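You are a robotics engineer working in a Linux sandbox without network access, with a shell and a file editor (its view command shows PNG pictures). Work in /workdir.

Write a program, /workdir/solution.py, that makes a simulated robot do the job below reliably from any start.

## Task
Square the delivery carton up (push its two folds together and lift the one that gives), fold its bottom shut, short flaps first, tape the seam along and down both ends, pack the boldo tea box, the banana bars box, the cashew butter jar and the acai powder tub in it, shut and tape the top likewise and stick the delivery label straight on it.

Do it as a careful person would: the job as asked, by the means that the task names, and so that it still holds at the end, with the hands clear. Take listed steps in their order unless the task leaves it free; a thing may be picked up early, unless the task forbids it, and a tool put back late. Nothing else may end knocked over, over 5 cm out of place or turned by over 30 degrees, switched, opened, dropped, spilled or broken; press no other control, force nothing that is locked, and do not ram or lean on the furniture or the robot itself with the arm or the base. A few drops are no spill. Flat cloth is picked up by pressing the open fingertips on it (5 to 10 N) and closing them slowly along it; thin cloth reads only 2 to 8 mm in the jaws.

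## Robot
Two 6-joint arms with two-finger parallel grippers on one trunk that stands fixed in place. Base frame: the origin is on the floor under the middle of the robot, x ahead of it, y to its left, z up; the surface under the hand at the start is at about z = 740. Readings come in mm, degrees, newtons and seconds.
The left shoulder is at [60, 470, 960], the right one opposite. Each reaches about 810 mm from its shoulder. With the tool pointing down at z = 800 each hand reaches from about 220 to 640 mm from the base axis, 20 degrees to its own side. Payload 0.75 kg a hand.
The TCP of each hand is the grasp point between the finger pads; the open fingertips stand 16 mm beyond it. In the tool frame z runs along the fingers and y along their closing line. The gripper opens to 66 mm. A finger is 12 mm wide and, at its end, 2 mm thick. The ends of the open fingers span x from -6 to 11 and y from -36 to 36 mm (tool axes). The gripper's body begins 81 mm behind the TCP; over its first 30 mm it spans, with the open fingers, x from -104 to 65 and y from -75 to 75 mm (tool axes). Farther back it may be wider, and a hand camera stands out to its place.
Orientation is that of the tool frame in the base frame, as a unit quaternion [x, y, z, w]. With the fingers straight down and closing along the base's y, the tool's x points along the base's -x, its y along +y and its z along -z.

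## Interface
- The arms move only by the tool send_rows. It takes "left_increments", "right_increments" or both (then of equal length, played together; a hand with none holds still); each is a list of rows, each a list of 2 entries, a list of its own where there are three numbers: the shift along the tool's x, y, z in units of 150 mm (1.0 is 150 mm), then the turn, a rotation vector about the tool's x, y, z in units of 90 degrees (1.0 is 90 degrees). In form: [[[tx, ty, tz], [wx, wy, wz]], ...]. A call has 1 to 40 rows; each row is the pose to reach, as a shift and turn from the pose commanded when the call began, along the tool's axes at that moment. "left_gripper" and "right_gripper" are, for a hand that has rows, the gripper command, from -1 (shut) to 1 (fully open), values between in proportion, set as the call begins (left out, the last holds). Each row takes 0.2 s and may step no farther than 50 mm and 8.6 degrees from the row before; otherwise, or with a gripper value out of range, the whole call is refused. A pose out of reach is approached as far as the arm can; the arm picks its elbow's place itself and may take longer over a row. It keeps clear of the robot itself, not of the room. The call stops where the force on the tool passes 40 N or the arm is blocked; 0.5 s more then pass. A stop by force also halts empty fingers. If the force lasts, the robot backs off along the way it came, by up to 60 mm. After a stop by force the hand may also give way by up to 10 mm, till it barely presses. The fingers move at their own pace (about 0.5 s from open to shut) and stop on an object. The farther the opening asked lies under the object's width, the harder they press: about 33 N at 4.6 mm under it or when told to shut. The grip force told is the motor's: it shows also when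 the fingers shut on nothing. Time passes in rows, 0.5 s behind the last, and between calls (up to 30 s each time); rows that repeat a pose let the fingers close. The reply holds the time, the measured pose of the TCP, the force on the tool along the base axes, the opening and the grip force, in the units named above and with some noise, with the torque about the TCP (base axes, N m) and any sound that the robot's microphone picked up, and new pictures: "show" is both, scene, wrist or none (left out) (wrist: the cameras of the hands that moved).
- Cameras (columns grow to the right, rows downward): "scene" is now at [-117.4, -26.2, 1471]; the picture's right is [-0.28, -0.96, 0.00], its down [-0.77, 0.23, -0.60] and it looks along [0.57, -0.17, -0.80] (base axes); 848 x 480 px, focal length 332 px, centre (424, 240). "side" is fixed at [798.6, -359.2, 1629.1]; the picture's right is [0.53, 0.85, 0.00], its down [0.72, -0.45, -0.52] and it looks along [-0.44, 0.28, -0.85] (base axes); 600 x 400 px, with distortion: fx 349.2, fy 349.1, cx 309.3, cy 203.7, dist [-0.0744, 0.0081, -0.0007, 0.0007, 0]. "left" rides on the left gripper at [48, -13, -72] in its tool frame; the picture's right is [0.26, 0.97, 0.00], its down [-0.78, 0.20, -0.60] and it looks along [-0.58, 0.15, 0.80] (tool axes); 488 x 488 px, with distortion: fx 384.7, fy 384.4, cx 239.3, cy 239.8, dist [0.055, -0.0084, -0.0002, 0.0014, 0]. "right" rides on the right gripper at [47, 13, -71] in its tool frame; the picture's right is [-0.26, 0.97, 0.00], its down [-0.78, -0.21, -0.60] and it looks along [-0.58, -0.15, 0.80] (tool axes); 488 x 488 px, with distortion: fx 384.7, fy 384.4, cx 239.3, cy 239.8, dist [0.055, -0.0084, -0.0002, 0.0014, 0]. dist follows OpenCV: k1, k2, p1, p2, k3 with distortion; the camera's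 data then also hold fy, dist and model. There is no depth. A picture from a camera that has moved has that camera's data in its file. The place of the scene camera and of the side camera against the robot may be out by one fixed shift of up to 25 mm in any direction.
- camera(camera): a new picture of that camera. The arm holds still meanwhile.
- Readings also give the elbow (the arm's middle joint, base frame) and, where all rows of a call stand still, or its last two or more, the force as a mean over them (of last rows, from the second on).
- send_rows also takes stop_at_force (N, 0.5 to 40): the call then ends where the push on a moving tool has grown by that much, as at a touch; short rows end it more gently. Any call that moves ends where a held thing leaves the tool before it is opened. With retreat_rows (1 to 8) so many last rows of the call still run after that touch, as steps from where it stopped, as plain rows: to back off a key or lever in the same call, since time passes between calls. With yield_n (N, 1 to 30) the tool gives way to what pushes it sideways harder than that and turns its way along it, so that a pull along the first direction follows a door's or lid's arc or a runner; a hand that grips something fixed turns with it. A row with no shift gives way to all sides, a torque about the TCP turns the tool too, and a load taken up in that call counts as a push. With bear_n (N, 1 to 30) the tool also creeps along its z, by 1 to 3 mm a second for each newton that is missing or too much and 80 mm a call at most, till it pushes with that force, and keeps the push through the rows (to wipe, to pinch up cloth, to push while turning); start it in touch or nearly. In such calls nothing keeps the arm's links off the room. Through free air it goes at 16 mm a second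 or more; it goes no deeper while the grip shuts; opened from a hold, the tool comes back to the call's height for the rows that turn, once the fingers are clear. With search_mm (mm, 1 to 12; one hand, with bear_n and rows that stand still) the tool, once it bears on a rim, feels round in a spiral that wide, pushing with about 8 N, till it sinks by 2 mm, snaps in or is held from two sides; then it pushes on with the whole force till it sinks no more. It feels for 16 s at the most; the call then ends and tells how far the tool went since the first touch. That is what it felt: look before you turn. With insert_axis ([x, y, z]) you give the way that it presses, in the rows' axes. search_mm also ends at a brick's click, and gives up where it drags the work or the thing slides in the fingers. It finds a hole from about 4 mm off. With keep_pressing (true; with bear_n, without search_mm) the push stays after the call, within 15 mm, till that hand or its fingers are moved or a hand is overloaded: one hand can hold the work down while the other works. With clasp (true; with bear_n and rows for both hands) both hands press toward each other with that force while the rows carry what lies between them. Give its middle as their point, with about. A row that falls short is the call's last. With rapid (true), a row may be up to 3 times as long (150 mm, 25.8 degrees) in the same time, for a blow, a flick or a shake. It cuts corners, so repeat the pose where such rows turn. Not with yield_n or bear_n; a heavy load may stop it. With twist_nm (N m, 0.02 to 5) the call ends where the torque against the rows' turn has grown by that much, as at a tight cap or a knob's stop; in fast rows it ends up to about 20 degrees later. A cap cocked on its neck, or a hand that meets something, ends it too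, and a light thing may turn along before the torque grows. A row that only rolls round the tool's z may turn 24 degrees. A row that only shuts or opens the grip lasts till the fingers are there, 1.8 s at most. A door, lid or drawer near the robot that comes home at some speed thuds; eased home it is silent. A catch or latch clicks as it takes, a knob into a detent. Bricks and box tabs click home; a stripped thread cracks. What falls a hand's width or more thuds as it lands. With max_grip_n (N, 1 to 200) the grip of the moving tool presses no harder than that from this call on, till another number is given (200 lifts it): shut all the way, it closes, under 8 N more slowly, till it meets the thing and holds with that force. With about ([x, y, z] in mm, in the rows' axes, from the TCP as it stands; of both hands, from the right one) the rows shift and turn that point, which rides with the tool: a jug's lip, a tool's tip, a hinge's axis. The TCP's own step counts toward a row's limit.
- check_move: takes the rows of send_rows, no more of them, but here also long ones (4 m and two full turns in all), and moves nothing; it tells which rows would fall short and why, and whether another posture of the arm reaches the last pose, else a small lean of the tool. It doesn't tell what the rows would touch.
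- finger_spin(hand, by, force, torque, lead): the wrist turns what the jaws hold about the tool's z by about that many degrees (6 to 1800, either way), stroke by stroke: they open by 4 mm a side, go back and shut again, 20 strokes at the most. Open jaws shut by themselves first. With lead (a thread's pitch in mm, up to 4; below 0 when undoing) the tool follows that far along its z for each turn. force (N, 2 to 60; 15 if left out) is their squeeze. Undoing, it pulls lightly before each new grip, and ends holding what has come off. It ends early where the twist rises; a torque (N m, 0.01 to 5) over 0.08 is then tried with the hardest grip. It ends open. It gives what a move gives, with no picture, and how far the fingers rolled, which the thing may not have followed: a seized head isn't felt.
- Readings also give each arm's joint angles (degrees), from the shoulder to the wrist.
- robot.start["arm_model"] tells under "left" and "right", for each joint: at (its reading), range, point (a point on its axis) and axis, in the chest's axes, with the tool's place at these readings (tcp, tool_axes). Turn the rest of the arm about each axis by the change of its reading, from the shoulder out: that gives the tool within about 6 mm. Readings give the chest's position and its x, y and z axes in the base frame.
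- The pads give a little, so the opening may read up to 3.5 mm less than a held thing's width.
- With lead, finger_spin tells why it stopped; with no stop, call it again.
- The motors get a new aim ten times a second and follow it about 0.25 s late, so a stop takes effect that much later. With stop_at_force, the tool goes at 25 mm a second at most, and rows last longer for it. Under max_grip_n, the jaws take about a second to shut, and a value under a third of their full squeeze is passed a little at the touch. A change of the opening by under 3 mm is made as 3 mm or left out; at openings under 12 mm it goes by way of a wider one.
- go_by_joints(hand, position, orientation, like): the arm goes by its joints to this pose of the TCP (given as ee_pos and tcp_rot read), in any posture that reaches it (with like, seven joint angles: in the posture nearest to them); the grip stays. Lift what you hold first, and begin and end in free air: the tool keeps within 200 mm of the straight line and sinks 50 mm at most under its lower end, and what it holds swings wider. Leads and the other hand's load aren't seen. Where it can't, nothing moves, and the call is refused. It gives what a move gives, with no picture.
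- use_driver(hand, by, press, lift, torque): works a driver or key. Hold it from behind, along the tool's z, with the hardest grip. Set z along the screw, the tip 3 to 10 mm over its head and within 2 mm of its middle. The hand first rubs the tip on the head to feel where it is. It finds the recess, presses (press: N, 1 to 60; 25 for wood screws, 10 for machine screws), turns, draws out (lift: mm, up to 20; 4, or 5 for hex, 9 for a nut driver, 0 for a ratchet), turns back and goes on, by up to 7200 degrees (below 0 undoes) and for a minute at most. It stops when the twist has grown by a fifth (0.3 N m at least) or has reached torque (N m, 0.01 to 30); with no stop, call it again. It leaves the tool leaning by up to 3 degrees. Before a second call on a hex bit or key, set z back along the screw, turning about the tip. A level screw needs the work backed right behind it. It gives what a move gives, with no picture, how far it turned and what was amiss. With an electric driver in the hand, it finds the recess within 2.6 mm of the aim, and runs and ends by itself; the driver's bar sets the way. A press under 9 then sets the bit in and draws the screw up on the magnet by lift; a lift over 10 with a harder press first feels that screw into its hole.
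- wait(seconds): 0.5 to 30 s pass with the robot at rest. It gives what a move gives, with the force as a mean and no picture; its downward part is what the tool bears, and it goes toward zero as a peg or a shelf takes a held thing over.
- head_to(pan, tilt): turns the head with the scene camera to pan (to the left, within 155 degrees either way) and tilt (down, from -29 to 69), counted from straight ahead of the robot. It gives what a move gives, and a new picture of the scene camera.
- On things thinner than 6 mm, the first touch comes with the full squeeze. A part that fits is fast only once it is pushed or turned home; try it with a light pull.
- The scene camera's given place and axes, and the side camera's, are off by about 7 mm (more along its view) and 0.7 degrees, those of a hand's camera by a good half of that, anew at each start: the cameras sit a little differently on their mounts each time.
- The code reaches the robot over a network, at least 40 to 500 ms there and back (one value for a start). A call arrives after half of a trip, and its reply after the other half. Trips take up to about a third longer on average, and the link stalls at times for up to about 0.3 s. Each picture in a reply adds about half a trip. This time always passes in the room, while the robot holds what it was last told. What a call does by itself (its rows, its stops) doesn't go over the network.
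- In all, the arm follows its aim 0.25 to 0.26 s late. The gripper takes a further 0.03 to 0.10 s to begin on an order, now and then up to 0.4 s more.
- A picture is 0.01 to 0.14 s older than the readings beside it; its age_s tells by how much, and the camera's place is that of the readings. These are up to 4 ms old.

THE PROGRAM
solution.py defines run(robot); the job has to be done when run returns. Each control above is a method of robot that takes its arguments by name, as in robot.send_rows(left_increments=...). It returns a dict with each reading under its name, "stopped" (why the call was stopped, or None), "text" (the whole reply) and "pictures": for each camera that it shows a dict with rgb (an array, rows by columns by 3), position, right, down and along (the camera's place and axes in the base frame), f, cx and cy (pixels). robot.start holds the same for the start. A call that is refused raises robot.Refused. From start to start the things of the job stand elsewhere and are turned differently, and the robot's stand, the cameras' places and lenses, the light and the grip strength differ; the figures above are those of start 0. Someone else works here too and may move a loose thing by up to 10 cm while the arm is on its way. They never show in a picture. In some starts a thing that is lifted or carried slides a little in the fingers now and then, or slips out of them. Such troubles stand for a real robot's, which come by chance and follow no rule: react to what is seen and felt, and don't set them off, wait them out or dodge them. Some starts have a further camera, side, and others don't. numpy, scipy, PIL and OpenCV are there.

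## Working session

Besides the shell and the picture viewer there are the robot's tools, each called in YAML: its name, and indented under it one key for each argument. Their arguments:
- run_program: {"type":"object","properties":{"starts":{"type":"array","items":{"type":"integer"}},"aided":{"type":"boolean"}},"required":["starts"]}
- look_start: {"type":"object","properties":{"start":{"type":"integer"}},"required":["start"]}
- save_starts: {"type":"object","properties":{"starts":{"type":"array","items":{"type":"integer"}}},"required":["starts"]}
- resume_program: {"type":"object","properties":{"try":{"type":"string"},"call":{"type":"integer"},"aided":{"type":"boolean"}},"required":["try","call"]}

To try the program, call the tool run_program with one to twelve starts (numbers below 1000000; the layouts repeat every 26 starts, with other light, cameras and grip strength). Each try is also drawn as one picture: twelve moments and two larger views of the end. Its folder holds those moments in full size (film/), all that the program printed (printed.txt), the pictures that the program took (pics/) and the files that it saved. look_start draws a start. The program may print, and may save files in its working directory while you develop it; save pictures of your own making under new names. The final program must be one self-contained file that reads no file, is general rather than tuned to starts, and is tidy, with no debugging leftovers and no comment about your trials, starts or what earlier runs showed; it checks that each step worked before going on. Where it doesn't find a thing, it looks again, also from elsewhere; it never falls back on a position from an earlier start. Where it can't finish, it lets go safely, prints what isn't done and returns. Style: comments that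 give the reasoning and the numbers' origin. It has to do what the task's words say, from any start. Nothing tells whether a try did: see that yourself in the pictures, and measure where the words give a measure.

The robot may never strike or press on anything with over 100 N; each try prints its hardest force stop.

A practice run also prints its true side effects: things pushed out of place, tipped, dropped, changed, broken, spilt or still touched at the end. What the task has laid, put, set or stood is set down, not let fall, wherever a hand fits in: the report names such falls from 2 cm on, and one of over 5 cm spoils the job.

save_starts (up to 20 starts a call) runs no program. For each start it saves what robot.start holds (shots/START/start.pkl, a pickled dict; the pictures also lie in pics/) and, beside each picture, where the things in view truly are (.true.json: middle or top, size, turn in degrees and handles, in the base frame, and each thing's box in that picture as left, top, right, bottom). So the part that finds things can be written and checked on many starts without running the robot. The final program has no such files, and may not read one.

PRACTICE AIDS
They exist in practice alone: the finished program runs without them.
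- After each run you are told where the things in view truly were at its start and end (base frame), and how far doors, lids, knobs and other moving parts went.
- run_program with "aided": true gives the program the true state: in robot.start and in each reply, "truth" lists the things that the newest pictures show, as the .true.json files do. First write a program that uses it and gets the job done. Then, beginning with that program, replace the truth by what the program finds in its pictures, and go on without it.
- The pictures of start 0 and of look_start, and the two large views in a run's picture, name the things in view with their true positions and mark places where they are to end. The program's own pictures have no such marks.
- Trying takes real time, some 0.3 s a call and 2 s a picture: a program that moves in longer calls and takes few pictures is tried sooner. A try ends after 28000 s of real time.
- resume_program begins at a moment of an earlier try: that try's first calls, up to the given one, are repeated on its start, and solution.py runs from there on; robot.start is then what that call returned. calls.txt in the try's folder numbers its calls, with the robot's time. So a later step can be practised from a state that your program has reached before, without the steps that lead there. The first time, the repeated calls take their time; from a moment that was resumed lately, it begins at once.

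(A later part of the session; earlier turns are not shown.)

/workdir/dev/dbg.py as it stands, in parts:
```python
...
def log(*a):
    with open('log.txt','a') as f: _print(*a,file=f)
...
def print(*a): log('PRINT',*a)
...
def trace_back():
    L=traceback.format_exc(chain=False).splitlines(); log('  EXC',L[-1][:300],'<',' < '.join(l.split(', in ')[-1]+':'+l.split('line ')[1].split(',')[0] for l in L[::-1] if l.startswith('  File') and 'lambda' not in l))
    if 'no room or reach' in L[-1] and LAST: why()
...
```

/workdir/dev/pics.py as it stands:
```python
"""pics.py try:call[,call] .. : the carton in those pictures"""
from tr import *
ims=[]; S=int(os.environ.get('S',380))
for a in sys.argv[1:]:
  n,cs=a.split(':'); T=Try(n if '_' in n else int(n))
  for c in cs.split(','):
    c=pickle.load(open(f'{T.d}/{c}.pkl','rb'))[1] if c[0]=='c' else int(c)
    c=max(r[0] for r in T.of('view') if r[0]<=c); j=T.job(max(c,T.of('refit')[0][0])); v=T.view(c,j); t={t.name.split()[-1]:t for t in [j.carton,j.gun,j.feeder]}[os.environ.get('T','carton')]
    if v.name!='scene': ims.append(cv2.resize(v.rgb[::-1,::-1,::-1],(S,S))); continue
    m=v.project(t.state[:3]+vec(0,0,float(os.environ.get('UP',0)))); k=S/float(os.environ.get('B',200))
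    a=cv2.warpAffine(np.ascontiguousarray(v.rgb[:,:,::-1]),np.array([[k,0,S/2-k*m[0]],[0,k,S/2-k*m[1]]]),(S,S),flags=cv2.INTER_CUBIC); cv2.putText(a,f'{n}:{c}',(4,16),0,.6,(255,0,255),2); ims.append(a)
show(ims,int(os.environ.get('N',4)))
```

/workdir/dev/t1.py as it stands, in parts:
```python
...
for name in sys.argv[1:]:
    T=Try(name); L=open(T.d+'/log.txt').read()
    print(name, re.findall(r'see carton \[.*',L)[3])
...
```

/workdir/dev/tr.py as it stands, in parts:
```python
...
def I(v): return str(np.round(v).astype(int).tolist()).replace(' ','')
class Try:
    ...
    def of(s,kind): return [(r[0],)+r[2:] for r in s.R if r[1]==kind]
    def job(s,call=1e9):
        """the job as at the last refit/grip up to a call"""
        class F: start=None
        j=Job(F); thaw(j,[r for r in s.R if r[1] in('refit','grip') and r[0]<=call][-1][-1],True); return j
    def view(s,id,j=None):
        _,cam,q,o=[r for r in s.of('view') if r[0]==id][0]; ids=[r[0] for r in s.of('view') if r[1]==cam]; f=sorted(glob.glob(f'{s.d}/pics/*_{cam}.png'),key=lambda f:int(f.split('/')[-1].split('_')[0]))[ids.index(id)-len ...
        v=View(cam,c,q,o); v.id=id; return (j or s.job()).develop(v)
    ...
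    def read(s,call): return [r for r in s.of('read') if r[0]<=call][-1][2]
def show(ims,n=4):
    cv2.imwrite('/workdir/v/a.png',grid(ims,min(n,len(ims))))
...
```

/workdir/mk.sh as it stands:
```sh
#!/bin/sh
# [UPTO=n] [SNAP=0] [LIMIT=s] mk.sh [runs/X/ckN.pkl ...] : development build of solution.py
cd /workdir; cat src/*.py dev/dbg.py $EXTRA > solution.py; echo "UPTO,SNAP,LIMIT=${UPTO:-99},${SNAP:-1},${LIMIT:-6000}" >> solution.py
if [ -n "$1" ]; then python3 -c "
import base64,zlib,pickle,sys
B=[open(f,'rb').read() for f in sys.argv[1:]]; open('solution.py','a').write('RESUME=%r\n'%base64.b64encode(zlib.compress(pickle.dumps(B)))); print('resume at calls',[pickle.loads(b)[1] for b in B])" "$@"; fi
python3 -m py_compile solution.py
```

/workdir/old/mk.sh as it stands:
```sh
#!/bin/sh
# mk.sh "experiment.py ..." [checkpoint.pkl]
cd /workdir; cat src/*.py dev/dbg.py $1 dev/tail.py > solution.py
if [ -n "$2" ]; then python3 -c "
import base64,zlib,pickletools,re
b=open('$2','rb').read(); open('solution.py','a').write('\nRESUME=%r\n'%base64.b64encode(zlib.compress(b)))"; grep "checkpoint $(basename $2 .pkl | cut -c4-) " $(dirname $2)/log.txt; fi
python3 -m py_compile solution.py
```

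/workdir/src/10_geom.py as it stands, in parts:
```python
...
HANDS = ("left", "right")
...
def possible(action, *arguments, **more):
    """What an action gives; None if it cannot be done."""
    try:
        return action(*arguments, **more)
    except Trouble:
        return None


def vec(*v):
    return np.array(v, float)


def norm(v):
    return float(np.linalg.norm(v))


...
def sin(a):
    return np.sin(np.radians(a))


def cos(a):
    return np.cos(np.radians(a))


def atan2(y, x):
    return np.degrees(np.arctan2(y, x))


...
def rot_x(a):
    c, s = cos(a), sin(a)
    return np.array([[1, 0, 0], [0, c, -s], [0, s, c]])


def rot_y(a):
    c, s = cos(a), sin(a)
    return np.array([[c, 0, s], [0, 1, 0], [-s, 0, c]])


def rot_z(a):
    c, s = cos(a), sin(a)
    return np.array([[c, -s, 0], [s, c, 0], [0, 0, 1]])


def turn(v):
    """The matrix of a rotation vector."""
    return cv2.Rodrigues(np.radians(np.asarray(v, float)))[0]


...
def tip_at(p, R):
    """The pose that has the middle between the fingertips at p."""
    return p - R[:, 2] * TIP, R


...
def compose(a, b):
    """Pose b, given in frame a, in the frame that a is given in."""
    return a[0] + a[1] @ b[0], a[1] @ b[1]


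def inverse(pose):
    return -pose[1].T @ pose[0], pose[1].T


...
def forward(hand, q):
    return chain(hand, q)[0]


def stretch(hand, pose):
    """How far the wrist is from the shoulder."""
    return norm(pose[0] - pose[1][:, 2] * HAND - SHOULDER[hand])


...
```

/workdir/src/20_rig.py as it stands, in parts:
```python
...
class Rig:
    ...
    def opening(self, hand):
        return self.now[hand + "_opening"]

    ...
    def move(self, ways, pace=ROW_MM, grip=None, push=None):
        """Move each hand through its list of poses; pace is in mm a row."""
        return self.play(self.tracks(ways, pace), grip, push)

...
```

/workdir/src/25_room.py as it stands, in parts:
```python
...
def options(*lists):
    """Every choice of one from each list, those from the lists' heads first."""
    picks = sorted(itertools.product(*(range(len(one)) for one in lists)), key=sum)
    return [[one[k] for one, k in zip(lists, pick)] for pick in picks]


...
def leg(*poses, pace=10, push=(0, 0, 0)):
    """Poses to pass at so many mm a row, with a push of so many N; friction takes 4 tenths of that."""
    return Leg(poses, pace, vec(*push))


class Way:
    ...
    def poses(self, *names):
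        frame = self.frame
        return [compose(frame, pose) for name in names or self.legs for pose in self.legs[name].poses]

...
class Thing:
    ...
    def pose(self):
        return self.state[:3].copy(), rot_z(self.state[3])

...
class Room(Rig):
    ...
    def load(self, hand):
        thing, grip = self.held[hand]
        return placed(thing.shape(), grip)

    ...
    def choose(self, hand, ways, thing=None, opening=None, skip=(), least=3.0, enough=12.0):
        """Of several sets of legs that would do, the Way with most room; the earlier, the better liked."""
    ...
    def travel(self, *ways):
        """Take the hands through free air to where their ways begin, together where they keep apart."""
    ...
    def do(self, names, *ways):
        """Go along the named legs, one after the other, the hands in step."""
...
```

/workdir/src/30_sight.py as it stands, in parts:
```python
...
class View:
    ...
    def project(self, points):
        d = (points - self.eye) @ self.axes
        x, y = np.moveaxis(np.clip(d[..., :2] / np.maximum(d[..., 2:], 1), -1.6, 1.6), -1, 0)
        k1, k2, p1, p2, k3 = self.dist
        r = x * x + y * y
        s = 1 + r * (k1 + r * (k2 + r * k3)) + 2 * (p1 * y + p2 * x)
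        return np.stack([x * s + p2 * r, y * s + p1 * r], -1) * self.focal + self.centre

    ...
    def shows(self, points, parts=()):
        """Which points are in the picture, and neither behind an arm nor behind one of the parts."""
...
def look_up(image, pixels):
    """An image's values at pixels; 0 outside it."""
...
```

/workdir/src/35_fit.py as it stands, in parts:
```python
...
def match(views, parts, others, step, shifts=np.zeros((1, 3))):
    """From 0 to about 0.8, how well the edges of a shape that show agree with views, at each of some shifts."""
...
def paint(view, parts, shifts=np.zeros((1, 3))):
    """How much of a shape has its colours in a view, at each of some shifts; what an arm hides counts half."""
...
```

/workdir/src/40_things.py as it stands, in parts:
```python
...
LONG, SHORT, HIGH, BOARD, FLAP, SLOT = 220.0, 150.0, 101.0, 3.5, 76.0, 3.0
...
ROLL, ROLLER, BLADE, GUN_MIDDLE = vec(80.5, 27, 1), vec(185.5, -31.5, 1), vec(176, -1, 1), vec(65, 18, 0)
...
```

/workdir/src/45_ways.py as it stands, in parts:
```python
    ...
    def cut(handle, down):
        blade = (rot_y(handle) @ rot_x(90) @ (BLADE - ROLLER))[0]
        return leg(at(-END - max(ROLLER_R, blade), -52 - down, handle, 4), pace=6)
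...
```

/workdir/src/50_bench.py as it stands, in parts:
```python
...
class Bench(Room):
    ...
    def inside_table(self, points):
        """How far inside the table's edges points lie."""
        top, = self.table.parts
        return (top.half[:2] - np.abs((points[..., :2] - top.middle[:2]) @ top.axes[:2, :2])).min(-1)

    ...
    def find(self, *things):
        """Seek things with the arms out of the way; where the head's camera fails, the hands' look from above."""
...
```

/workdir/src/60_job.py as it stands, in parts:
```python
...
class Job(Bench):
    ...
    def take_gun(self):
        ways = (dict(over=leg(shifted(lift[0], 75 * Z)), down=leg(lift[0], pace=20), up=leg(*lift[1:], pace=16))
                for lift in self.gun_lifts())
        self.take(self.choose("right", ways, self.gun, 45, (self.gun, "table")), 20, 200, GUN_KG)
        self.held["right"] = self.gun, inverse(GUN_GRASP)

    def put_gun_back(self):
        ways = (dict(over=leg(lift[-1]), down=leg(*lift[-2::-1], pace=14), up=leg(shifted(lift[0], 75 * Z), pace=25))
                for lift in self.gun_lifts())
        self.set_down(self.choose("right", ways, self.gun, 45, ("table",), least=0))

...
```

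View /workdir/v/a.png

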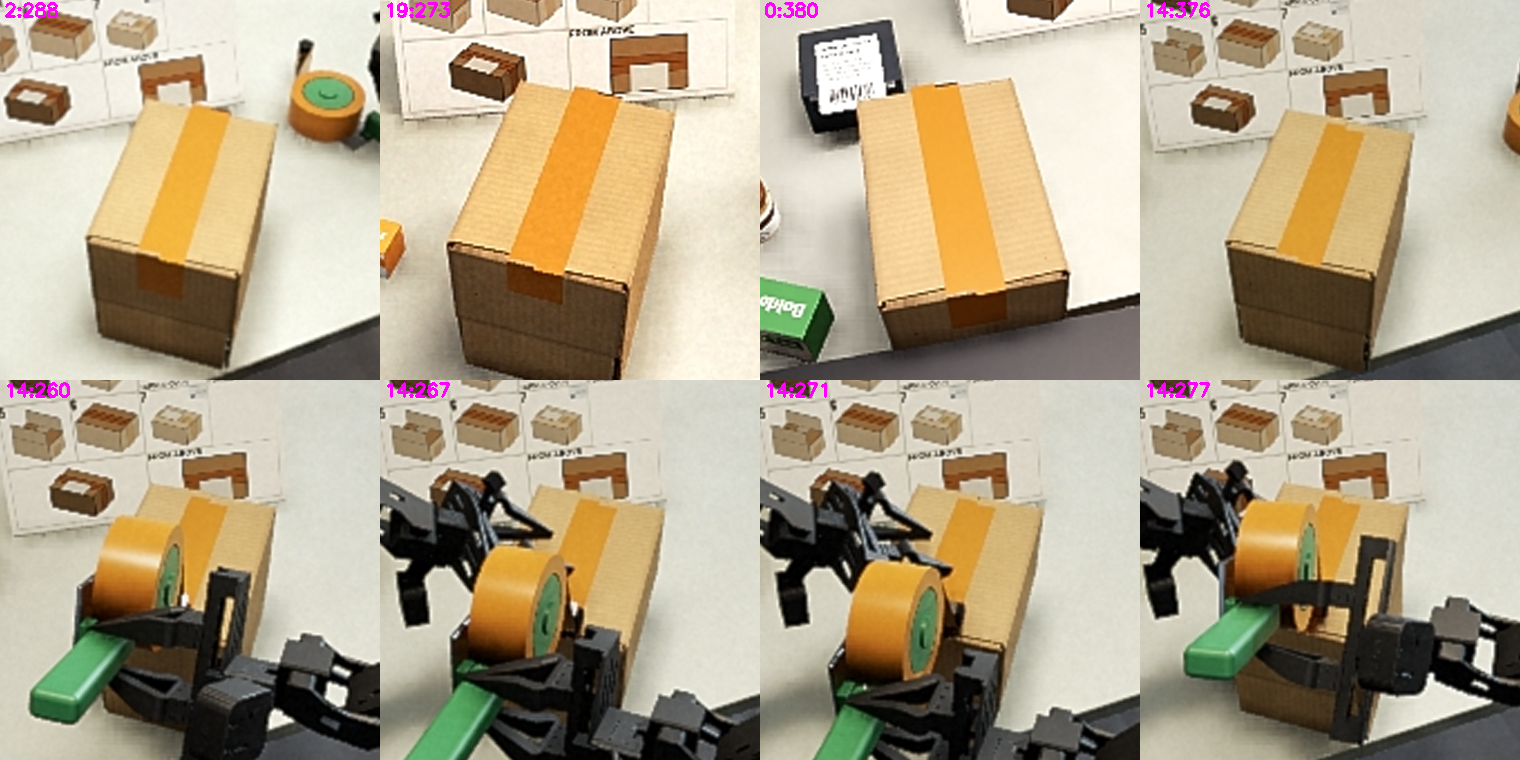

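```bash
cd /workdir/dev && cat > t3.py <<'E'
"""t3.py try.. : the roller's path in the carton's frame"""
from tr import *
import re
for n in sys.argv[1:]:
    T=Try(n if '_' in n else int(n)); L=open(T.d+'/log.txt').read().split('\n'); print('--',n); out=[]
    for l in L:
        if l.startswith('    grip'):
            d=np.array(re.findall(r'-?[\d.]+',l),float); c=T.of('grip')[len([1 for m in L[:L.index(l)] if m.startswith('    grip')])][0]; j=T.job(c); grip=compose(j.held['right'][1],(d[:3],turn(d[3:]))); out.append('\n')
        if 'heard' in l and out: out.append(''.join(w[0] for w in re.findall('rip|snap',l)).upper())
        m=re.match(r'  #(\d+) t\d+ (%s) R'%os.environ.get('P','behind|stick|climb|mount|begin|run|dip|dismount|lean|descend|cut.'),l)
        if m and out:
            r=T.read(int(m[1]))['right']; p,R=compose(inverse(j.carton.pose),compose(r['pose'],grip)); 
            out.append('%s%s h%d'%(m[2][:4],I(p+R@ROLLER-Z*BOARD/2),atan2(-R[2,0],R[0,0]))+(' y%d r%d'%(atan2(R[0,2],-R[1,2]),atan2(R[2,2],-R[1,2])) if os.environ.get('A') else '')+';')
    print(*out)
E
A=1 python3 t3.py 14 8 2 19 0
```

```text
-- 14

 behi[138,-2,-59] h93 y0 r0; stic[108,-8,-52] h97 y-1 r0; clim[106,-9,-5] h98 y-1 r0; moun[87,-1,15] h95 y0 r0; R begi[74,3,16] h90 y0 r-1; RR run[-49,5,16] h92 y0 r-2; R dip[-113,3,1] h33 y0 r0; dism[-108,-5,5] h20 y-1 r0; lean[-105,-1,10] h17 y0 r0; desc[-105,4,-6] h16 y1 r0; cut0[-110,3,-14] h24 y2 r0; cut1[-115,10,-16] h33 y3 r-1; cut2[-123,14,-15] h45 y4 r-2; cut3[-127,19,-11] h53 y4 r-3; cut4[-132,24,-19] h53 y5 r-4; S 
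 behi[138,-1,-59] h93 y0 r0; stic[109,-7,-50] h97 y-1 r0; clim[106,-8,-3] h98 y-1 r0; moun[89,-1,15] h95 y0 r0; R begi[75,3,16] h89 y0 r-2; RR run[-48,6,16] h92 y0 r-2; RR dip[-114,2,0] h33 y0 r0; dism[-109,-2,4] h20 y-1 r0; lean[-105,0,10] h17 y0 r0; desc[-107,5,-6] h16 y1 r0; cut0[-112,5,-15] h24 y2 r0; cut1[-117,11,-16] h33 y3 r-1; cut2[-123,16,-14] h45 y4 r-2; cut3[-129,19,-10] h53 y4 r-3; cut4[-132,26,-19] h52 y5 r-4; S
-- 8

 behi[139,-1,-60] h93 y0 r0; stic[111,-7,-51] h97 y-1 r0; clim[108,-9,-3] h97 y-1 r0; moun[88,-1,16] h95 y0 r0; R begi[75,2,13] h90 y0 r-1; RR run[-47,4,14] h92 y0 r-2; RR dip[-111,1,0] h33 y0 r0; dism[-132,-3,-13] h25 y0 r0; lean[-122,0,-2] h21 y1 r0; R desc[-119,2,-32] h23 y1 r0; cut0[-116,-1,-40] h31 y0 r0; cut1[-114,-2,-46] h40 y0 r0; cut2[-124,0,-44] h51 y2 r0; S cut3[-123,-2,-48] h59 y1 r0;
-- 2

 behi[140,-5,-57] h93 y0 r0; stic[116,-7,-52] h95 y-2 r0; RR clim[115,-7,-7] h95 y-1 r0; R moun[85,4,17] h95 y0 r0; R begi[75,5,17] h90 y0 r-2; RR run[-47,3,18] h92 y0 r-2; RR dip[-108,4,6] h32 y0 r0; dism[-131,-2,-15] h25 y0 r0; lean[-128,2,-7] h22 y1 r0; R desc[-127,2,-33] h24 y2 r0; cut0[-126,0,-43] h32 y1 r0; cut1[-124,-2,-48] h42 y1 r0; S cut2[-125,-2,-50] h52 y1 r0;
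-- 19

 behi[140,-2,-59] h93 y0 r0; stic[116,-7,-52] h96 y-2 r0; RR clim[113,-9,-6] h96 y-1 r0; moun[87,-1,15] h95 y0 r0; R begi[76,2,14] h89 y0 r-1; RR run[-47,5,14] h92 y0 r-2; RR dip[-108,2,5] h32 y0 r0; dism[-131,-1,-12] h25 y0 r0; lean[-122,1,-4] h21 y1 r0; R desc[-121,1,-32] h23 y1 r0; cut0[-121,0,-42] h31 y1 r0; cut1[-120,0,-49] h41 y1 r0; cut2[-125,-1,-47] h51 y2 r0; S cut3[-125,-2,-50] h60 y1 r0;
-- 0

 behi[140,-2,-59] h93 y0 r0; stic[116,-7,-55] h95 y-1 r0; RR clim[114,-8,-8] h96 y-1 r0; R moun[106,-5,16] h93 y-1 r0; begi[106,-3,14] h84 y-2 r-2; run[-25,-4,-8] h88 y-1 r0; S dip[-83,-3,4] h32 y-3 r0; 
 behi[139,-1,-61] h93 y0 r0; stic[118,-9,-50] h95 y-2 r0; RR clim[115,-10,-5] h96 y-1 r0; moun[89,0,16] h95 y0 r0; R begi[78,0,15] h89 y0 r-1; RR run[-42,5,16] h91 y0 r-2; RR dip[-109,3,7] h32 y0 r-1; dism[-131,-2,-14] h25 y0 r0; lean[-126,2,-6] h22 y2 r0; R desc[-125,5,-32] h24 y2 r0; R cut0[-124,0,-44] h32 y1 r0; cut1[-122,-2,-48] h41 y1 r0; S cut2[-124,-1,-50] h52 y1 r0;
```

```bash
cd /workdir/dev && python3 - <<'E'
from tr import *
for s,cs in ((14,(260,264,267,269,271,277,281,341,346,348,350)),(8,(273,278,280,282,284))):
  T=Try(s); j=T.job(cs[0]); R=j.carton.pose[1]
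  for c in cs:
    r=T.read(c); print(s,c,*[f"{h[0]} m{I(R.T@(r[h]['pose'][0]-forward(h,r[h]['q'])[0]))} F{I(R.T@r[h]['F'])} M{I(100*R.T@r[h]['M'])} o{r[h]['o']}" for h in HANDS],I(r['right']['q']), I(compose(inverse(j.carton.pose),r['left']['pose'])[0]),I(100*R.T@r['left']['pose'][1][:,2]))
E
B=120 UP=20 python3 pics.py 14:341,346,348,350 8:273,278,280,284
```

```text
14 260 l m[1,0,-1] F[7,2,6] M[-9,7,0] o65.6 r m[-1,1,6] F[0,1,6] M[-23,-62,15] o23.0 [70,1,133,11,-42,-61] [-298,593,405] [72,67,-20]
14 264 l m[1,-2,22] F[4,0,32] M[17,191,-41] o65.9 r m[-2,1,3] F[0,2,5] M[-35,-51,10] o23.2 [70,1,133,11,-42,-61] [-31,25,36] [43,-76,-50]
14 267 l m[-4,-10,21] F[-2,0,30] M[20,162,15] o65.9 r m[14,0,1] F[4,2,6] M[-56,-46,-2] o22.4 [77,7,133,20,-50,-78] [-36,17,35] [41,-76,-50]
14 269 l m[-4,-10,20] F[-2,0,29] M[11,175,-3] o65.9 r m[0,-1,-2] F[0,3,4] M[-47,9,14] o22.1 [75,7,134,17,-50,-83] [-36,17,35] [41,-76,-50]
14 271 l m[-4,-9,20] F[0,0,29] M[7,176,-9] o65.9 r m[-10,-1,1] F[-3,3,2] M[-9,-61,-11] o23.5 [73,10,135,14,-54,-77] [-35,18,34] [42,-76,-50]
14 277 l m[11,11,21] F[6,-1,28] M[-23,193,3] o64.8 r m[-29,1,17] F[-6,0,3] M[-46,-58,42] o25.4 [60,1,133,-5,-41,-36] [-21,38,35] [46,-74,-49]
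14 281 l m[14,19,20] F[5,1,31] M[30,188,18] o65.1 r m[-37,3,30] F[-9,1,22] M[-58,-62,15] o26.7 [55,2,132,-13,-42,-23] [-17,45,34] [47,-74,-49]
14 341 l m[-2,1,-2] F[6,2,6] M[0,16,9] o65.6 r m[-2,-1,5] F[0,1,7] M[-34,-46,-5] o23.2 [69,2,134,6,-45,-57] [-302,596,407] [71,68,-19]
14 346 l m[0,0,22] F[-1,2,30] M[11,180,-39] o65.9 r m[-3,-1,3] F[0,1,5] M[-36,-61,4] o23.2 [69,2,134,6,-45,-57] [-38,26,37] [44,-75,-50]
14 348 l m[-5,-9,21] F[0,1,30] M[10,177,-17] o65.9 r m[12,1,1] F[3,1,5] M[-58,-63,0] o22.4 [77,7,134,15,-52,-75] [-44,17,35] [43,-75,-50]
14 350 l m[-5,-9,20] F[0,0,30] M[9,185,-14] o65.9 r m[-1,0,-2] F[0,5,-1] M[-16,10,4] o22.1 [74,7,135,12,-52,-80] [-44,17,35] [43,-75,-50]
8 273 l m[1,3,-3] F[7,4,7] M[9,-5,-9] o66.0 r m[0,0,4] F[0,2,7] M[-21,-70,12] o22.8 [78,0,136,19,-48,-65] [-258,624,409] [68,71,-17]
8 278 l m[-2,2,-3] F[3,0,18] M[0,1,-31] o65.8 r m[-2,-1,2] F[-1,2,3] M[1,-55,-15] o23.0 [78,0,136,19,-48,-65] [-33,28,12] [39,-68,-62]
8 280 l m[-3,0,-4] F[2,-1,17] M[3,-16,-24] o66.0 r m[-1,-2,-3] F[-1,2,0] M[-16,20,12] o21.8 [86,6,135,26,-55,-81] [-34,26,12] [38,-68,-62]
8 282 l m[-3,0,-4] F[3,-1,17] M[2,-14,-20] o66.0 r m[-11,-4,-2] F[-7,10,-11] M[10,74,-3] o22.4 [83,6,136,23,-55,-86] [-34,26,12] [38,-68,-62]
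8 284 l m[-3,0,-4] F[3,-1,17] M[1,-15,-17] o66.0 r m[-11,-2,-3] F[-3,2,3] M[-23,58,9] o22.6 [82,10,138,20,-59,-80] [-34,26,12] [38,-68,-62]
```

View /workdir/v/a.png

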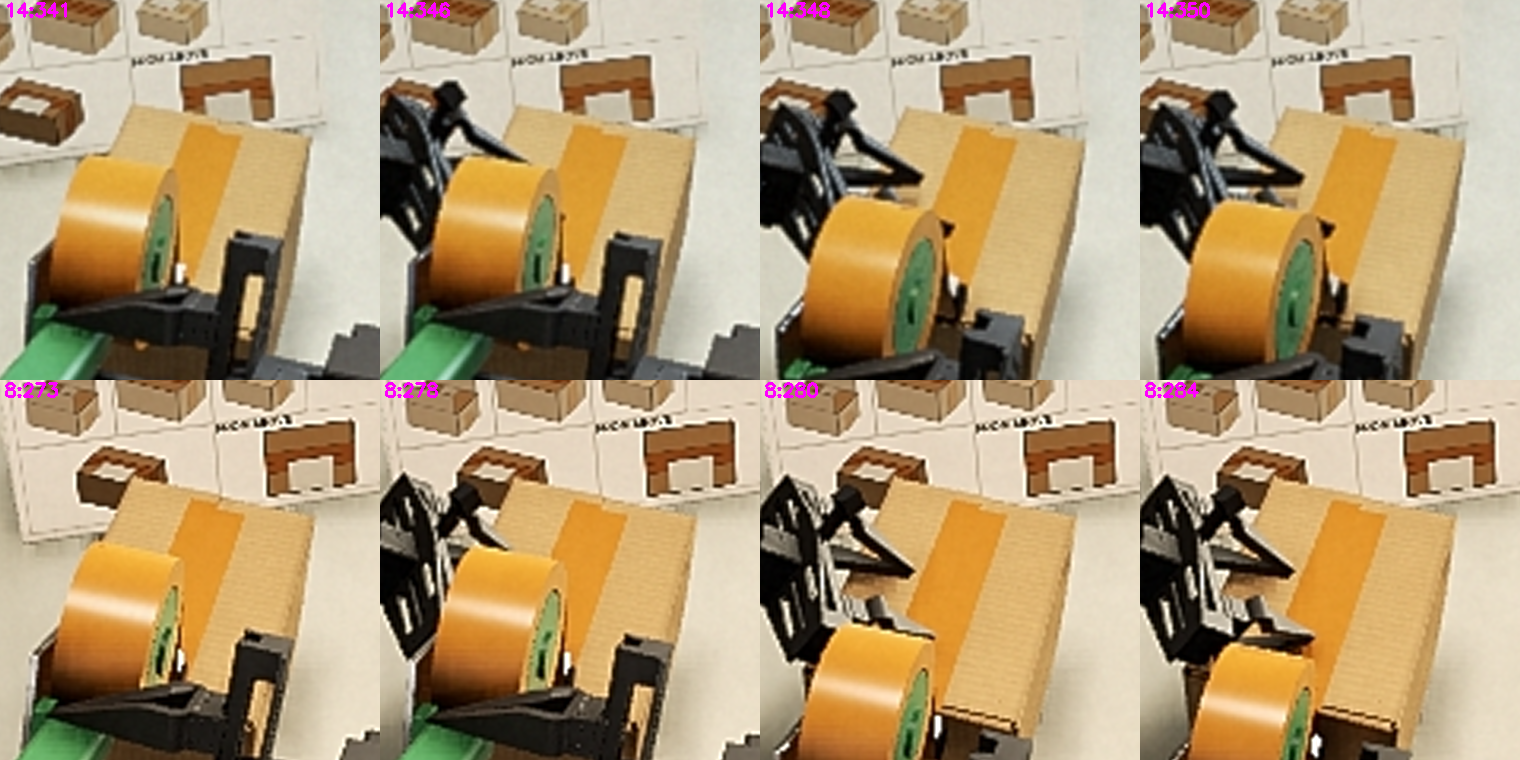

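```bash
cd /workdir
cat > dev/e40.py <<'E'
def experiment(self):
    global GUN_GRASP
    for depth,slant,fwd in ((0,0,0),(11,0,0),(10,25,0),(9,45,0),(10,-20,-12)):
        GUN_GRASP=tip_at(vec(fwd+(16+depth)*sin(slant)/cos(slant)*.6,0,-16-depth),rot_y(-slant)@np.diag([1.,-1,-1]))
        log('VARIANT',depth,slant,GUN_GRASP[0])
        try:
            self.find(self.gun); self.take_gun()
            def ways():
                for y,x,yaw in options((-560,-500,-620),(400,340,460),(180,150,210,120,0,30,-30,60)):
                    def at(h,more=0,up=0):
                        A=rot_z(yaw)@rot_y(h)@rot_x(90); p=vec(x,y,self.top+13+up)-A@ROLLER
                        return compose((p,rot_z(yaw)@rot_y(h+more)@rot_x(90)),GUN_GRASP)
                    if self.inside_table(vec(x,y))>20 and stretch('right',at(25))<530:
                        yield dict(over=leg(at(25,0,40)),**{'p%d'%m:leg(at(25,m)) for m in range(0,25,4)},away=leg(at(25,0,40)))
            w=self.choose('right',ways(),None,None,('table',)); self.travel(w); out=[]
            for m in range(0,25,4):
                self.move(dict(right=w.poses('p%d'%m)),10)
                R0=compose(w.poses('p0')[0],inverse(GUN_GRASP))[1]; R=compose(self.pose('right'),inverse(GUN_GRASP))
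                out.append('%d: M%.2f tw%.1f o%.1f;'%(m,R0[:,2]@self.now['right_moment'],((R[0]+R[1]@ROLLER)[2]-self.top-13)/2.7,self.opening('right')))
            log('  RES',*out); self.do('away',w); self.put_gun_back()
        except Trouble:
            trace_back(); possible(self.recover)
_st=Job.stages
Job.stages=lambda self:_st(self)[:1]+[('x',lambda:experiment(self))]
E
SNAP=0 LIMIT=1500 EXTRA=dev/e40.py ./mk.sh && ./dry.py 14 8 && grep -hE 'VARI|EXC|RES' /tmp/dry/14/log.txt /tmp/dry/8/log.txt | cut -c1-120
```

```text
14: == 0 find the things #0 t0 real 0 shifts 0 |   EXC sol.Trouble: the right hand has no room or reach for its next move < choose:625 < choose:2244 < take_gun:2016 < experiment:2320
  WHY right ['over', 'down', 'up'] 0 reachable of 2 []
    [('over', 598), ('down', 595), '[-9,62,162]', '[4,75,143]', '[13,91,131]', '[21,109,125]', '[21,114,127]']
    [('over', 598), ('down', 595), '[171,-62,-18]', ('up', 465), '[-167,-91,-49]', ('up', 540), ('up', 536)]
END #77 t154 real 4
8: == 0 find the things #0 t0 real 0 shifts 0 | END #95 t209 real 7
VARIANT 0 0 [0. 0. 0.]
  RES 0: M-0.03 tw0.0 o20.0; 4: M-0.03 tw-3.9 o20.0; 8: M-0.03 tw-7.6 o20.0; 12: M-0.03 tw-11.1 o20.0; 16: M-0.03 tw-14.
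VARIANT 11 0 [  0.   0. -11.]
  RES 0: M-0.03 tw-0.0 o20.0; 4: M-0.03 tw-3.9 o20.0; 8: M-0.03 tw-7.6 o20.0; 12: M-0.03 tw-11.1 o20.0; 16: M-0.03 tw-14
VARIANT 10 25 [  0.5   0.  -11.5]
  RES 0: M0.00 tw0.0 o20.0; 4: M0.00 tw-3.9 o20.0; 8: M0.00 tw-7.6 o20.0; 12: M0.00 tw-11.1 o20.0; 16: M0.00 tw-14.3 o20
VARIANT 9 45 [  3.7   0.  -13.7]
  RES 0: M0.00 tw0.0 o20.0; 4: M0.00 tw-3.9 o20.0; 8: M0.00 tw-7.6 o20.0; 12: M0.00 tw-11.1 o20.0; 16: M0.00 tw-14.3 o20
VARIANT 10 -20 [-12.2   0.  -11. ]
  EXC sol.Trouble: the right hand has no room or reach for its next move < choose:625 < choose:2244 < take_gun:2016 < ex
VARIANT 0 0 [0. 0. 0.]
  RES 0: M0.02 tw0.0 o20.0; 4: M0.02 tw-3.9 o20.0; 8: M0.02 tw-7.6 o20.0; 12: M0.02 tw-11.1 o20.0; 16: M0.02 tw-14.3 o20
VARIANT 11 0 [  0.   0. -11.]
  RES 0: M0.02 tw0.0 o20.0; 4: M0.02 tw-3.9 o20.0; 8: M0.02 tw-7.6 o20.0; 12: M0.02 tw-11.1 o20.0; 16: M0.02 tw-14.3 o20
VARIANT 10 25 [  0.5   0.  -11.5]
  RES 0: M0.02 tw0.0 o20.0; 4: M0.02 tw-3.9 o20.0; 8: M0.02 tw-7.6 o20.0; 12: M0.02 tw-11.1 o20.0; 16: M0.02 tw-14.3 o20
VARIANT 9 45 [  3.7   0.  -13.7]
  RES 0: M0.00 tw0.0 o20.0; 4: M0.00 tw-3.9 o20.0; 8: M0.00 tw-7.6 o20.0; 12: M0.00 tw-11.1 o20.0; 16: M0.00 tw-14.3 o20
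VARIANT 10 -20 [-12.2   0.  -11. ]
  RES 0: M0.02 tw0.0 o20.0; 4: M0.02 tw-3.9 o20.0; 8: M0.02 tw-7.6 o20.0; 12: M0.02 tw-11.1 o20.0; 16: M0.02 tw-14.3 o20
```

run_program:
  starts: [14,8]
  aided: true

```text
start 14: the program ran to its end; ended at 338 s after 163 calls; force stops 0; side effects: none; picture: runs/080_start14/film.png
truly, at the start (base frame, mm): delivery carton middle [494.0, -122.0, 742.0], turned -87.0 degrees; boldo tea box middle [350.0, 119.0, 770.0], turned -76.0 degrees; delivery carton inside top [449.0, -124.0, 818.0], turned -87.0 degrees; banana bars box middle [516.0, 120.0, 761.0], turned -158.0 degrees; cashew butter jar middle [456.0, 366.0, 773.0], turned -75.0 degrees; acai powder tub middle [441.0, 256.0, 777.0], turned 126.0 degrees; delivery label middle [661.0, 174.0, 815.0], turned -67.0 degrees; delivery carton left bottom flap middle [407.0, -91.0, 748.0], turned to 0.0 degrees (shut 90.0, open 0.0); delivery carton front bottom flap middle [405.0, -126.0, 742.0], turned to 0.0 degrees (shut 90.0, open 0.0); delivery carton left wall middle [492.0, -87.0, 748.0], turned to 2.0 degrees (shut 90.0, open 0.0); delivery carton back bottom flap middle [412.0, -276.0, 751.0], turned to 0.0 degrees (shut 90.0, open 0.0); delivery carton left top flap middle [577.0, -83.0, 748.0], turned to 0.0 degrees (shut 90.0, open 0.0); delivery carton back wall middle [501.0, -272.0, 751.0], turned to 178.0 degrees (shut 90.0, open 0.0); delivery carton front top flap middle [582.0, -117.0, 742.0], turned to 0.0 degrees (shut 90.0, open 0.0); delivery carton back top flap middle [590.0, -267.0, 751.0], turned to 0.0 degrees (shut 90.0, open 0.0); delivery carton right top flap middle [588.0, -302.0, 744.0], turned to -0.0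 degrees (shut 90.0, open 0.0)
truly, at the end (base frame, mm): boldo tea box middle [350.0, 119.0, 770.0], turned -76.0 degrees; delivery carton inside top [449.0, -124.0, 818.0], turned -87.0 degrees; banana bars box middle [516.0, 120.0, 761.0], turned -158.0 degrees; cashew butter jar middle [456.0, 366.0, 773.0], turned -75.0 degrees; acai powder tub middle [441.0, 256.0, 777.0], turned 126.0 degrees; delivery label middle [661.0, 174.0, 815.0], turned -67.0 degrees
truly, parts that move: delivery carton left bottom flap turns from 90 (shut) to 0 (open) degrees: 0 at the start, 0 to 0 on the way, 0 at the end; delivery carton front bottom flap turns from 90 (shut) to 0 (open) degrees: 0 at the start, 0 to 0 on the way, 0 at the end; delivery carton left wall turns from 90 (shut) to 0 (open) degrees: 2 at the start, 2 to 2 on the way, 2 at the end; delivery carton back bottom flap turns from 90 (shut) to 0 (open) degrees: 0 at the start, 0 to 0 on the way, 0 at the end; delivery carton left top flap turns from 90 (shut) to 0 (open) degrees: 0 at the start, 0 to 0 on the way, 0 at the end; delivery carton back wall turns from 90 (shut) to 0 (open) degrees: 178 at the start, 178 to 178 on the way, 178 at the end; delivery carton front top flap turns from 90 (shut) to 0 (open) degrees: 0 at the start, 0 to 0 on the way, 0 at the end; delivery carton back top flap turns from 90 (shut) to 0 (open) degrees: 0 at the start, 0 to 0 on the way, 0 at the end

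start 8: the program ran to its end; ended at 371 s after 180 calls; force stops 0; side effects: none; picture: runs/080_start8/film.png
truly, at the start (base frame, mm): delivery carton middle [481.0, -144.0, 742.0], turned -74.0 degrees; boldo tea box middle [329.0, 47.0, 770.0], turned -66.0 degrees; delivery carton inside top [438.0, -156.0, 818.0], turned -74.0 degrees; banana bars box middle [461.0, 230.0, 761.0], turned -167.0 degrees; cashew butter jar middle [445.0, 87.0, 773.0], turned 72.0 degrees; acai powder tub middle [329.0, 262.0, 777.0], turned 134.0 degrees; delivery label middle [643.0, 153.0, 815.0], turned -75.0 degrees; delivery carton left bottom flap middle [390.0, -134.0, 748.0], turned to 0.0 degrees (shut 90.0, open 0.0); delivery carton front bottom flap middle [396.0, -168.0, 742.0], turned to 0.0 degrees (shut 90.0, open 0.0); delivery carton left wall middle [472.0, -110.0, 748.0], turned to 2.0 degrees (shut 90.0, open 0.0); delivery carton back bottom flap middle [437.0, -313.0, 751.0], turned to 0.0 degrees (shut 90.0, open 0.0); delivery carton right bottom flap middle [450.0, -345.0, 744.0], turned to -0.0 degrees (shut 90.0, open 0.0); delivery carton left top flap middle [553.0, -87.0, 748.0], turned to 0.0 degrees (shut 90.0, open 0.0); delivery carton back wall middle [522.0, -288.0, 751.0], turned to 178.0 degrees (shut 90.0, open 0.0); delivery carton front top flap middle [567.0, -120.0, 742.0], turned to 0.0 degrees (shut 90.0, open 0.0); delivery carton back top flap middle [608.0, -264.0, 751.0], turned to 0.0 degrees (shut 90.0, open 0.0)
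truly, at the end (base frame, mm): boldo tea box middle [329.0, 47.0, 770.0], turned -66.0 degrees; delivery carton inside top [414.0, -137.0, 818.0], turned -39.0 degrees; banana bars box middle [461.0, 230.0, 761.0], turned -167.0 degrees; cashew butter jar middle [442.0, 90.0, 773.0], turned 71.0 degrees; acai powder tub middle [329.0, 262.0, 777.0], turned 134.0 degrees; delivery label middle [643.0, 153.0, 815.0], turned -75.0 degrees; green tape gun middle [541.0, -488.0, 769.0], turned 14.0 degrees; delivery carton right bottom flap middle [532.0, -285.0, 744.0], turned to -0.1 degrees (shut 90.0, open 0.0); delivery carton back bottom flap middle [503.0, -266.0, 751.0], turned to 0.5 degrees (shut 90.0, open 0.0); delivery carton back wall middle [559.0, -197.0, 751.0], turned to 178.0 degrees (shut 90.0, open 0.0); delivery carton front bottom flap middle [386.0, -172.0, 742.0], turned to 0.3 degrees (shut 90.0, open 0.0); delivery carton left bottom flap middle [361.0, -147.0, 748.0], turned to 0.0 degrees (shut 90.0, open 0.0); delivery carton back top flap middle [614.0, -128.0, 751.0], turned to -0.7 degrees (shut 90.0, open 0.0)
truly, parts that move: delivery carton left bottom flap turns from 90 (shut) to 0 (open) degrees: 0 at the start, 0 to 0 on the way, 0 at the end; delivery carton front bottom flap turns from 90 (shut) to 0 (open) degrees: 0 at the start, 0 to 0.3 on the way, 0.3 at the end; delivery carton left wall turns from 90 (shut) to 0 (open) degrees: 2 at the start, 2 to 2 on the way, 2 at the end; delivery carton back bottom flap turns from 90 (shut) to 0 (open) degrees: 0 at the start, 0 to 0.5 on the way, 0.5 at the end; delivery carton right bottom flap turns from 90 (shut) to 0 (open) degrees: -0 at the start, -0.1 to -0 on the way, -0.1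 at the end; delivery carton left top flap turns from 90 (shut) to 0 (open) degrees: 0 at the start, 0 to 0 on the way, 0 at the end; delivery carton back wall turns from 90 (shut) to 0 (open) degrees: 178 at the start, 178 to 178 on the way, 178 at the end; delivery carton front top flap turns from 90 (shut) to 0 (open) degrees: 0 at the start, 0 to 0 on the way, 0 at the end
```

```bash
cd /workdir; grep -hE 'VARI|EXC|RES| down R' runs/080_start14/log.txt runs/080_start8/log.txt | cut -c1-200
```

```text
VARIANT 0 0 [0. 0. 0.]
  #61 t166 down R m[0,1,0] F[2,-1,4] o45 
  RES 0: M-0.02 tw-0.3 o21.9; 4: M0.56 tw-1.0 o21.9; 8: M0.64 tw-4.2 o22.7; 12: M0.70 tw-7.6 o23.5; 16: M0.78 tw-10.7 o24.6; 20: M0.91 tw-13.1 o25.4; 24: M1.01 tw-15.7 o26.7;
  #76 t196 down R m[-1,2,0] F[-14,8,1] o22 
VARIANT 11 0 [  0.   0. -11.]
  #87 t211 down R m[-2,-1,1] F[-3,2,11] o45 
  RES 0: M0.04 tw0.5 o21.9; 4: M0.50 tw-0.4 o21.9; 8: M0.68 tw-3.4 o22.7; 12: M0.70 tw-7.0 o23.5; 16: M0.77 tw-10.2 o24.6; 20: M0.90 tw-12.6 o25.7; 24: M1.01 tw-15.0 o26.7;
  #102 t241 down R m[0,1,2] F[-13,7,3] o22 
VARIANT 10 25 [  0.5   0.  -11.5]
  #113 t256 down R m[1,0,2] F[0,-1,5] o45 
  RES 0: M0.13 tw-0.4 o21.9; 4: M0.55 tw-0.7 o21.9; 8: M0.77 tw-2.0 o22.1; 12: M0.88 tw-5.3 o23.2; 16: M0.98 tw-7.8 o24.3; 20: M1.09 tw-10.4 o25.4; 24: M1.14 tw-12.9 o26.2;
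  #128 t283 down R m[-1,1,0] F[-9,6,3] o22 
VARIANT 9 45 [  3.7   0.  -13.7]
  #139 t299 down R m[0,-1,1] F[-6,6,6] o45 
  RES 0: M0.14 tw-0.3 o21.9; 4: M0.75 tw-0.7 o21.9; 8: M0.87 tw-3.1 o22.7; 12: M1.05 tw-5.2 o23.5; 16: M1.51 tw-6.6 o24.0; 20: M2.01 tw-7.1 o24.6; 24: M2.33 tw-8.0 o25.4;
  #154 t325 down R m[1,2,2] F[-9,7,5] o22 
VARIANT 10 -20 [-12.2   0.  -11. ]
  EXC <run_path>.Trouble: the right hand has no room or reach for its next move < choose:625 < choose:2244 < take_gun:2016 < experiment:2320
VARIANT 0 0 [0. 0. 0.]
  #62 t156 down R m[1,1,-1] F[2,-1,3] o45 
  RES 0: M0.04 tw0.0 o21.8; 4: M0.53 tw-1.2 o21.8; 8: M0.74 tw-3.6 o22.4; 12: M0.80 tw-6.7 o23.2; 16: M0.88 tw-9.7 o24.4; 20: M1.02 tw-12.6 o25.4; 24: M1.16 tw-14.9 o26.4;
  #76 t188 down R m[0,-1,1] F[9,-3,-5] o22 
VARIANT 11 0 [  0.   0. -11.]
  #86 t200 down R m[0,-1,3] F[1,0,9] o45 
  RES 0: M0.06 tw0.1 o21.8; 4: M0.65 tw-0.7 o21.8; 8: M0.72 tw-3.5 o22.4; 12: M0.78 tw-7.0 o23.4; 16: M0.90 tw-9.9 o24.4; 20: M1.04 tw-12.5 o25.4; 24: M1.15 tw-14.8 o26.6;
  #101 t232 down R m[2,0,3] F[7,-3,-3] o19 
VARIANT 10 25 [  0.5   0.  -11.5]
  #111 t245 down R m[1,0,0] F[0,1,3] o45 
  RES 0: M0.40 tw2.0 o21.6; 4: M0.48 tw-1.1 o21.6; 8: M0.67 tw-3.4 o21.8; 12: M1.25 tw-3.8 o22.2; 16: M1.36 tw-6.3 o23.6; 20: M1.69 tw-8.5 o25.2; 24: M1.80 tw-9.8 o26.8;
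  #125 t276 down R m[1,1,2] F[3,-3,-2] o21 
VARIANT 9 45 [  3.7   0.  -13.7]
  #136 t291 down R m[2,-2,0] F[-4,4,4] o45 
  RES 0: M0.48 tw0.9 o21.8; 4: M0.77 tw-0.8 o22.0; 8: M0.98 tw-3.5 o22.6; 12: M1.29 tw-5.0 o23.2; 16: M1.25 tw-8.4 o24.4; 20: M1.32 tw-11.1 o25.6; 24: M1.32 tw-14.4 o27.2;
  #151 t315 down R m[-2,0,0] F[2,-3,-6] o20 
VARIANT 10 -20 [-12.2   0.  -11. ]
  #160 t331 down R m[-1,1,1] F[-2,3,9] o44 
  RES 0: M0.24 tw0.9 o19.6; 4: M0.68 tw0.0 o19.6; 8: M0.97 tw-2.2 o20.2; 12: M1.01 tw-5.3 o21.2; 16: M1.07 tw-8.7 o22.2; 20: M1.03 tw-11.9 o23.4; 24: M1.16 tw-14.1 o24.4;
  #174 t363 down R m[-2,1,1] F[-12,7,6] o18 
```

```bash
cd /workdir/dev && python3 - <<'E'
from tr import *
T=Try('079_start8'); j=T.job(242); ims=[]
for c,cam,_,_ in T.of('view'):
    if cam=='right' and c<250:
        v=T.view(c,j); m=v.project(compose(j.gun.pose,(vec(130,0,0),np.eye(3)))[0]); 
        if (np.abs(m-244)<200).all():
            d=norm(v.eye-j.gun.state[:3]); k=d/260
            a=np.ascontiguousarray(v.rgb[:,:,::-1]); a=cv2.warpAffine(a,np.array([[k,0,190-k*m[0]],[0,k,190-k*m[1]]]),(380,380),flags=cv2.INTER_CUBIC)
            for z in (-29,29):
              for P in (BLADE,ROLLER):
                u=(v.project(compose(j.gun.pose,(P*(1,1,0)+z*Z,np.eye(3)))[0])-m)*k+190; cv2.circle(a,u.astype(int).tolist(),3,(255,0,255),-1)
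            ims.append(a)
show(ims[-4:])
E
```

```text
(no output)
```

View /workdir/v/a.png

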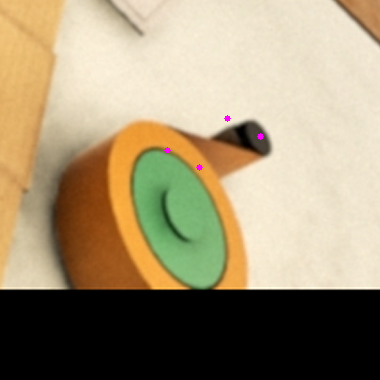

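```bash
cd /workdir
cd dev; python3 - <<'E'
from tr import *
for s in (8,2,19,14):
  T=Try('079_start%d'%s)
  for k in (1,2,3,5,99):
    c=pickle.load(open(f'{T.d}/ck{k}.pkl','rb'))[1] if k<99 else {8:330,2:335,19:294,14:396}[s]
    c=max(r[0] for r in T.of('view') if r[0]<=c and r[1]=='scene'); j=T.job(c); v=T.view(c,j)
    if k==99: j.carton.state[3]={14:50}.get(s,32)
    P=np.array([p.middle+p.axes@(p.half*(a,b,1)) for p in j.carton.parts for a in (-.6,0,.6) for b in(-.6,0,.6)]); P=P[v.shows(P)]
    t=look_up(v.tones,v.project(P))-v.white; print(s,k,c,*[I(100*np.percentile(t,q,0)) for q in (15,50,85)],'%.2f'%paint(v,j.carton.parts)[0])
E
```

```text
8 1 53 [-24,46,8] [-21,49,8] [-18,51,9] 0.90
8 2 154 [-131,44,4] [-21,48,7] [-18,64,8] 0.62
8 3 167 [-114,29,4] [-98,59,4] [-26,68,7] 0.29
8 5 308 [-110,37,4] [-22,44,7] [-11,112,25] 0.46
8 99 330 [-107,64,4] [-97,68,5] [-88,77,6] 0.20
2 1 53 [-24,43,7] [-23,45,8] [-21,46,8] 0.89
2 2 132 [-149,39,4] [-30,44,7] [-19,62,8] 0.60
2 3 145 [-120,13,2] [-108,60,5] [-39,71,6] 0.21
2 5 288 [-118,36,4] [-27,40,7] [-14,115,29] 0.40
2 99 333 [-130,63,3] [-100,69,6] [-89,78,7] 0.19
19 1 53 [-29,49,7] [-27,51,8] [-24,53,9] 0.95
19 2 118 [-147,51,2] [-46,56,6] [-30,65,8] 0.48
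19 3 131 [-141,28,1] [-115,53,3] [-31,67,6] 0.25
19 5 273 [-120,44,2] [-34,49,8] [-21,128,28] 0.50
19 99 292 [-121,60,2] [-109,64,3] [-82,72,5] 0.15
14 1 53 [-21,40,7] [-20,43,7] [-17,44,8] 0.82
14 2 139 [-146,40,4] [-40,47,6] [-20,56,8] 0.58
14 3 152 [-125,32,3] [-113,55,5] [-52,64,7] 0.21
14 5 376 [-120,36,4] [-22,42,7] [-12,106,24] 0.45
14 99 396 [-118,47,4] [-106,62,6] [-79,67,7] 0.21
```

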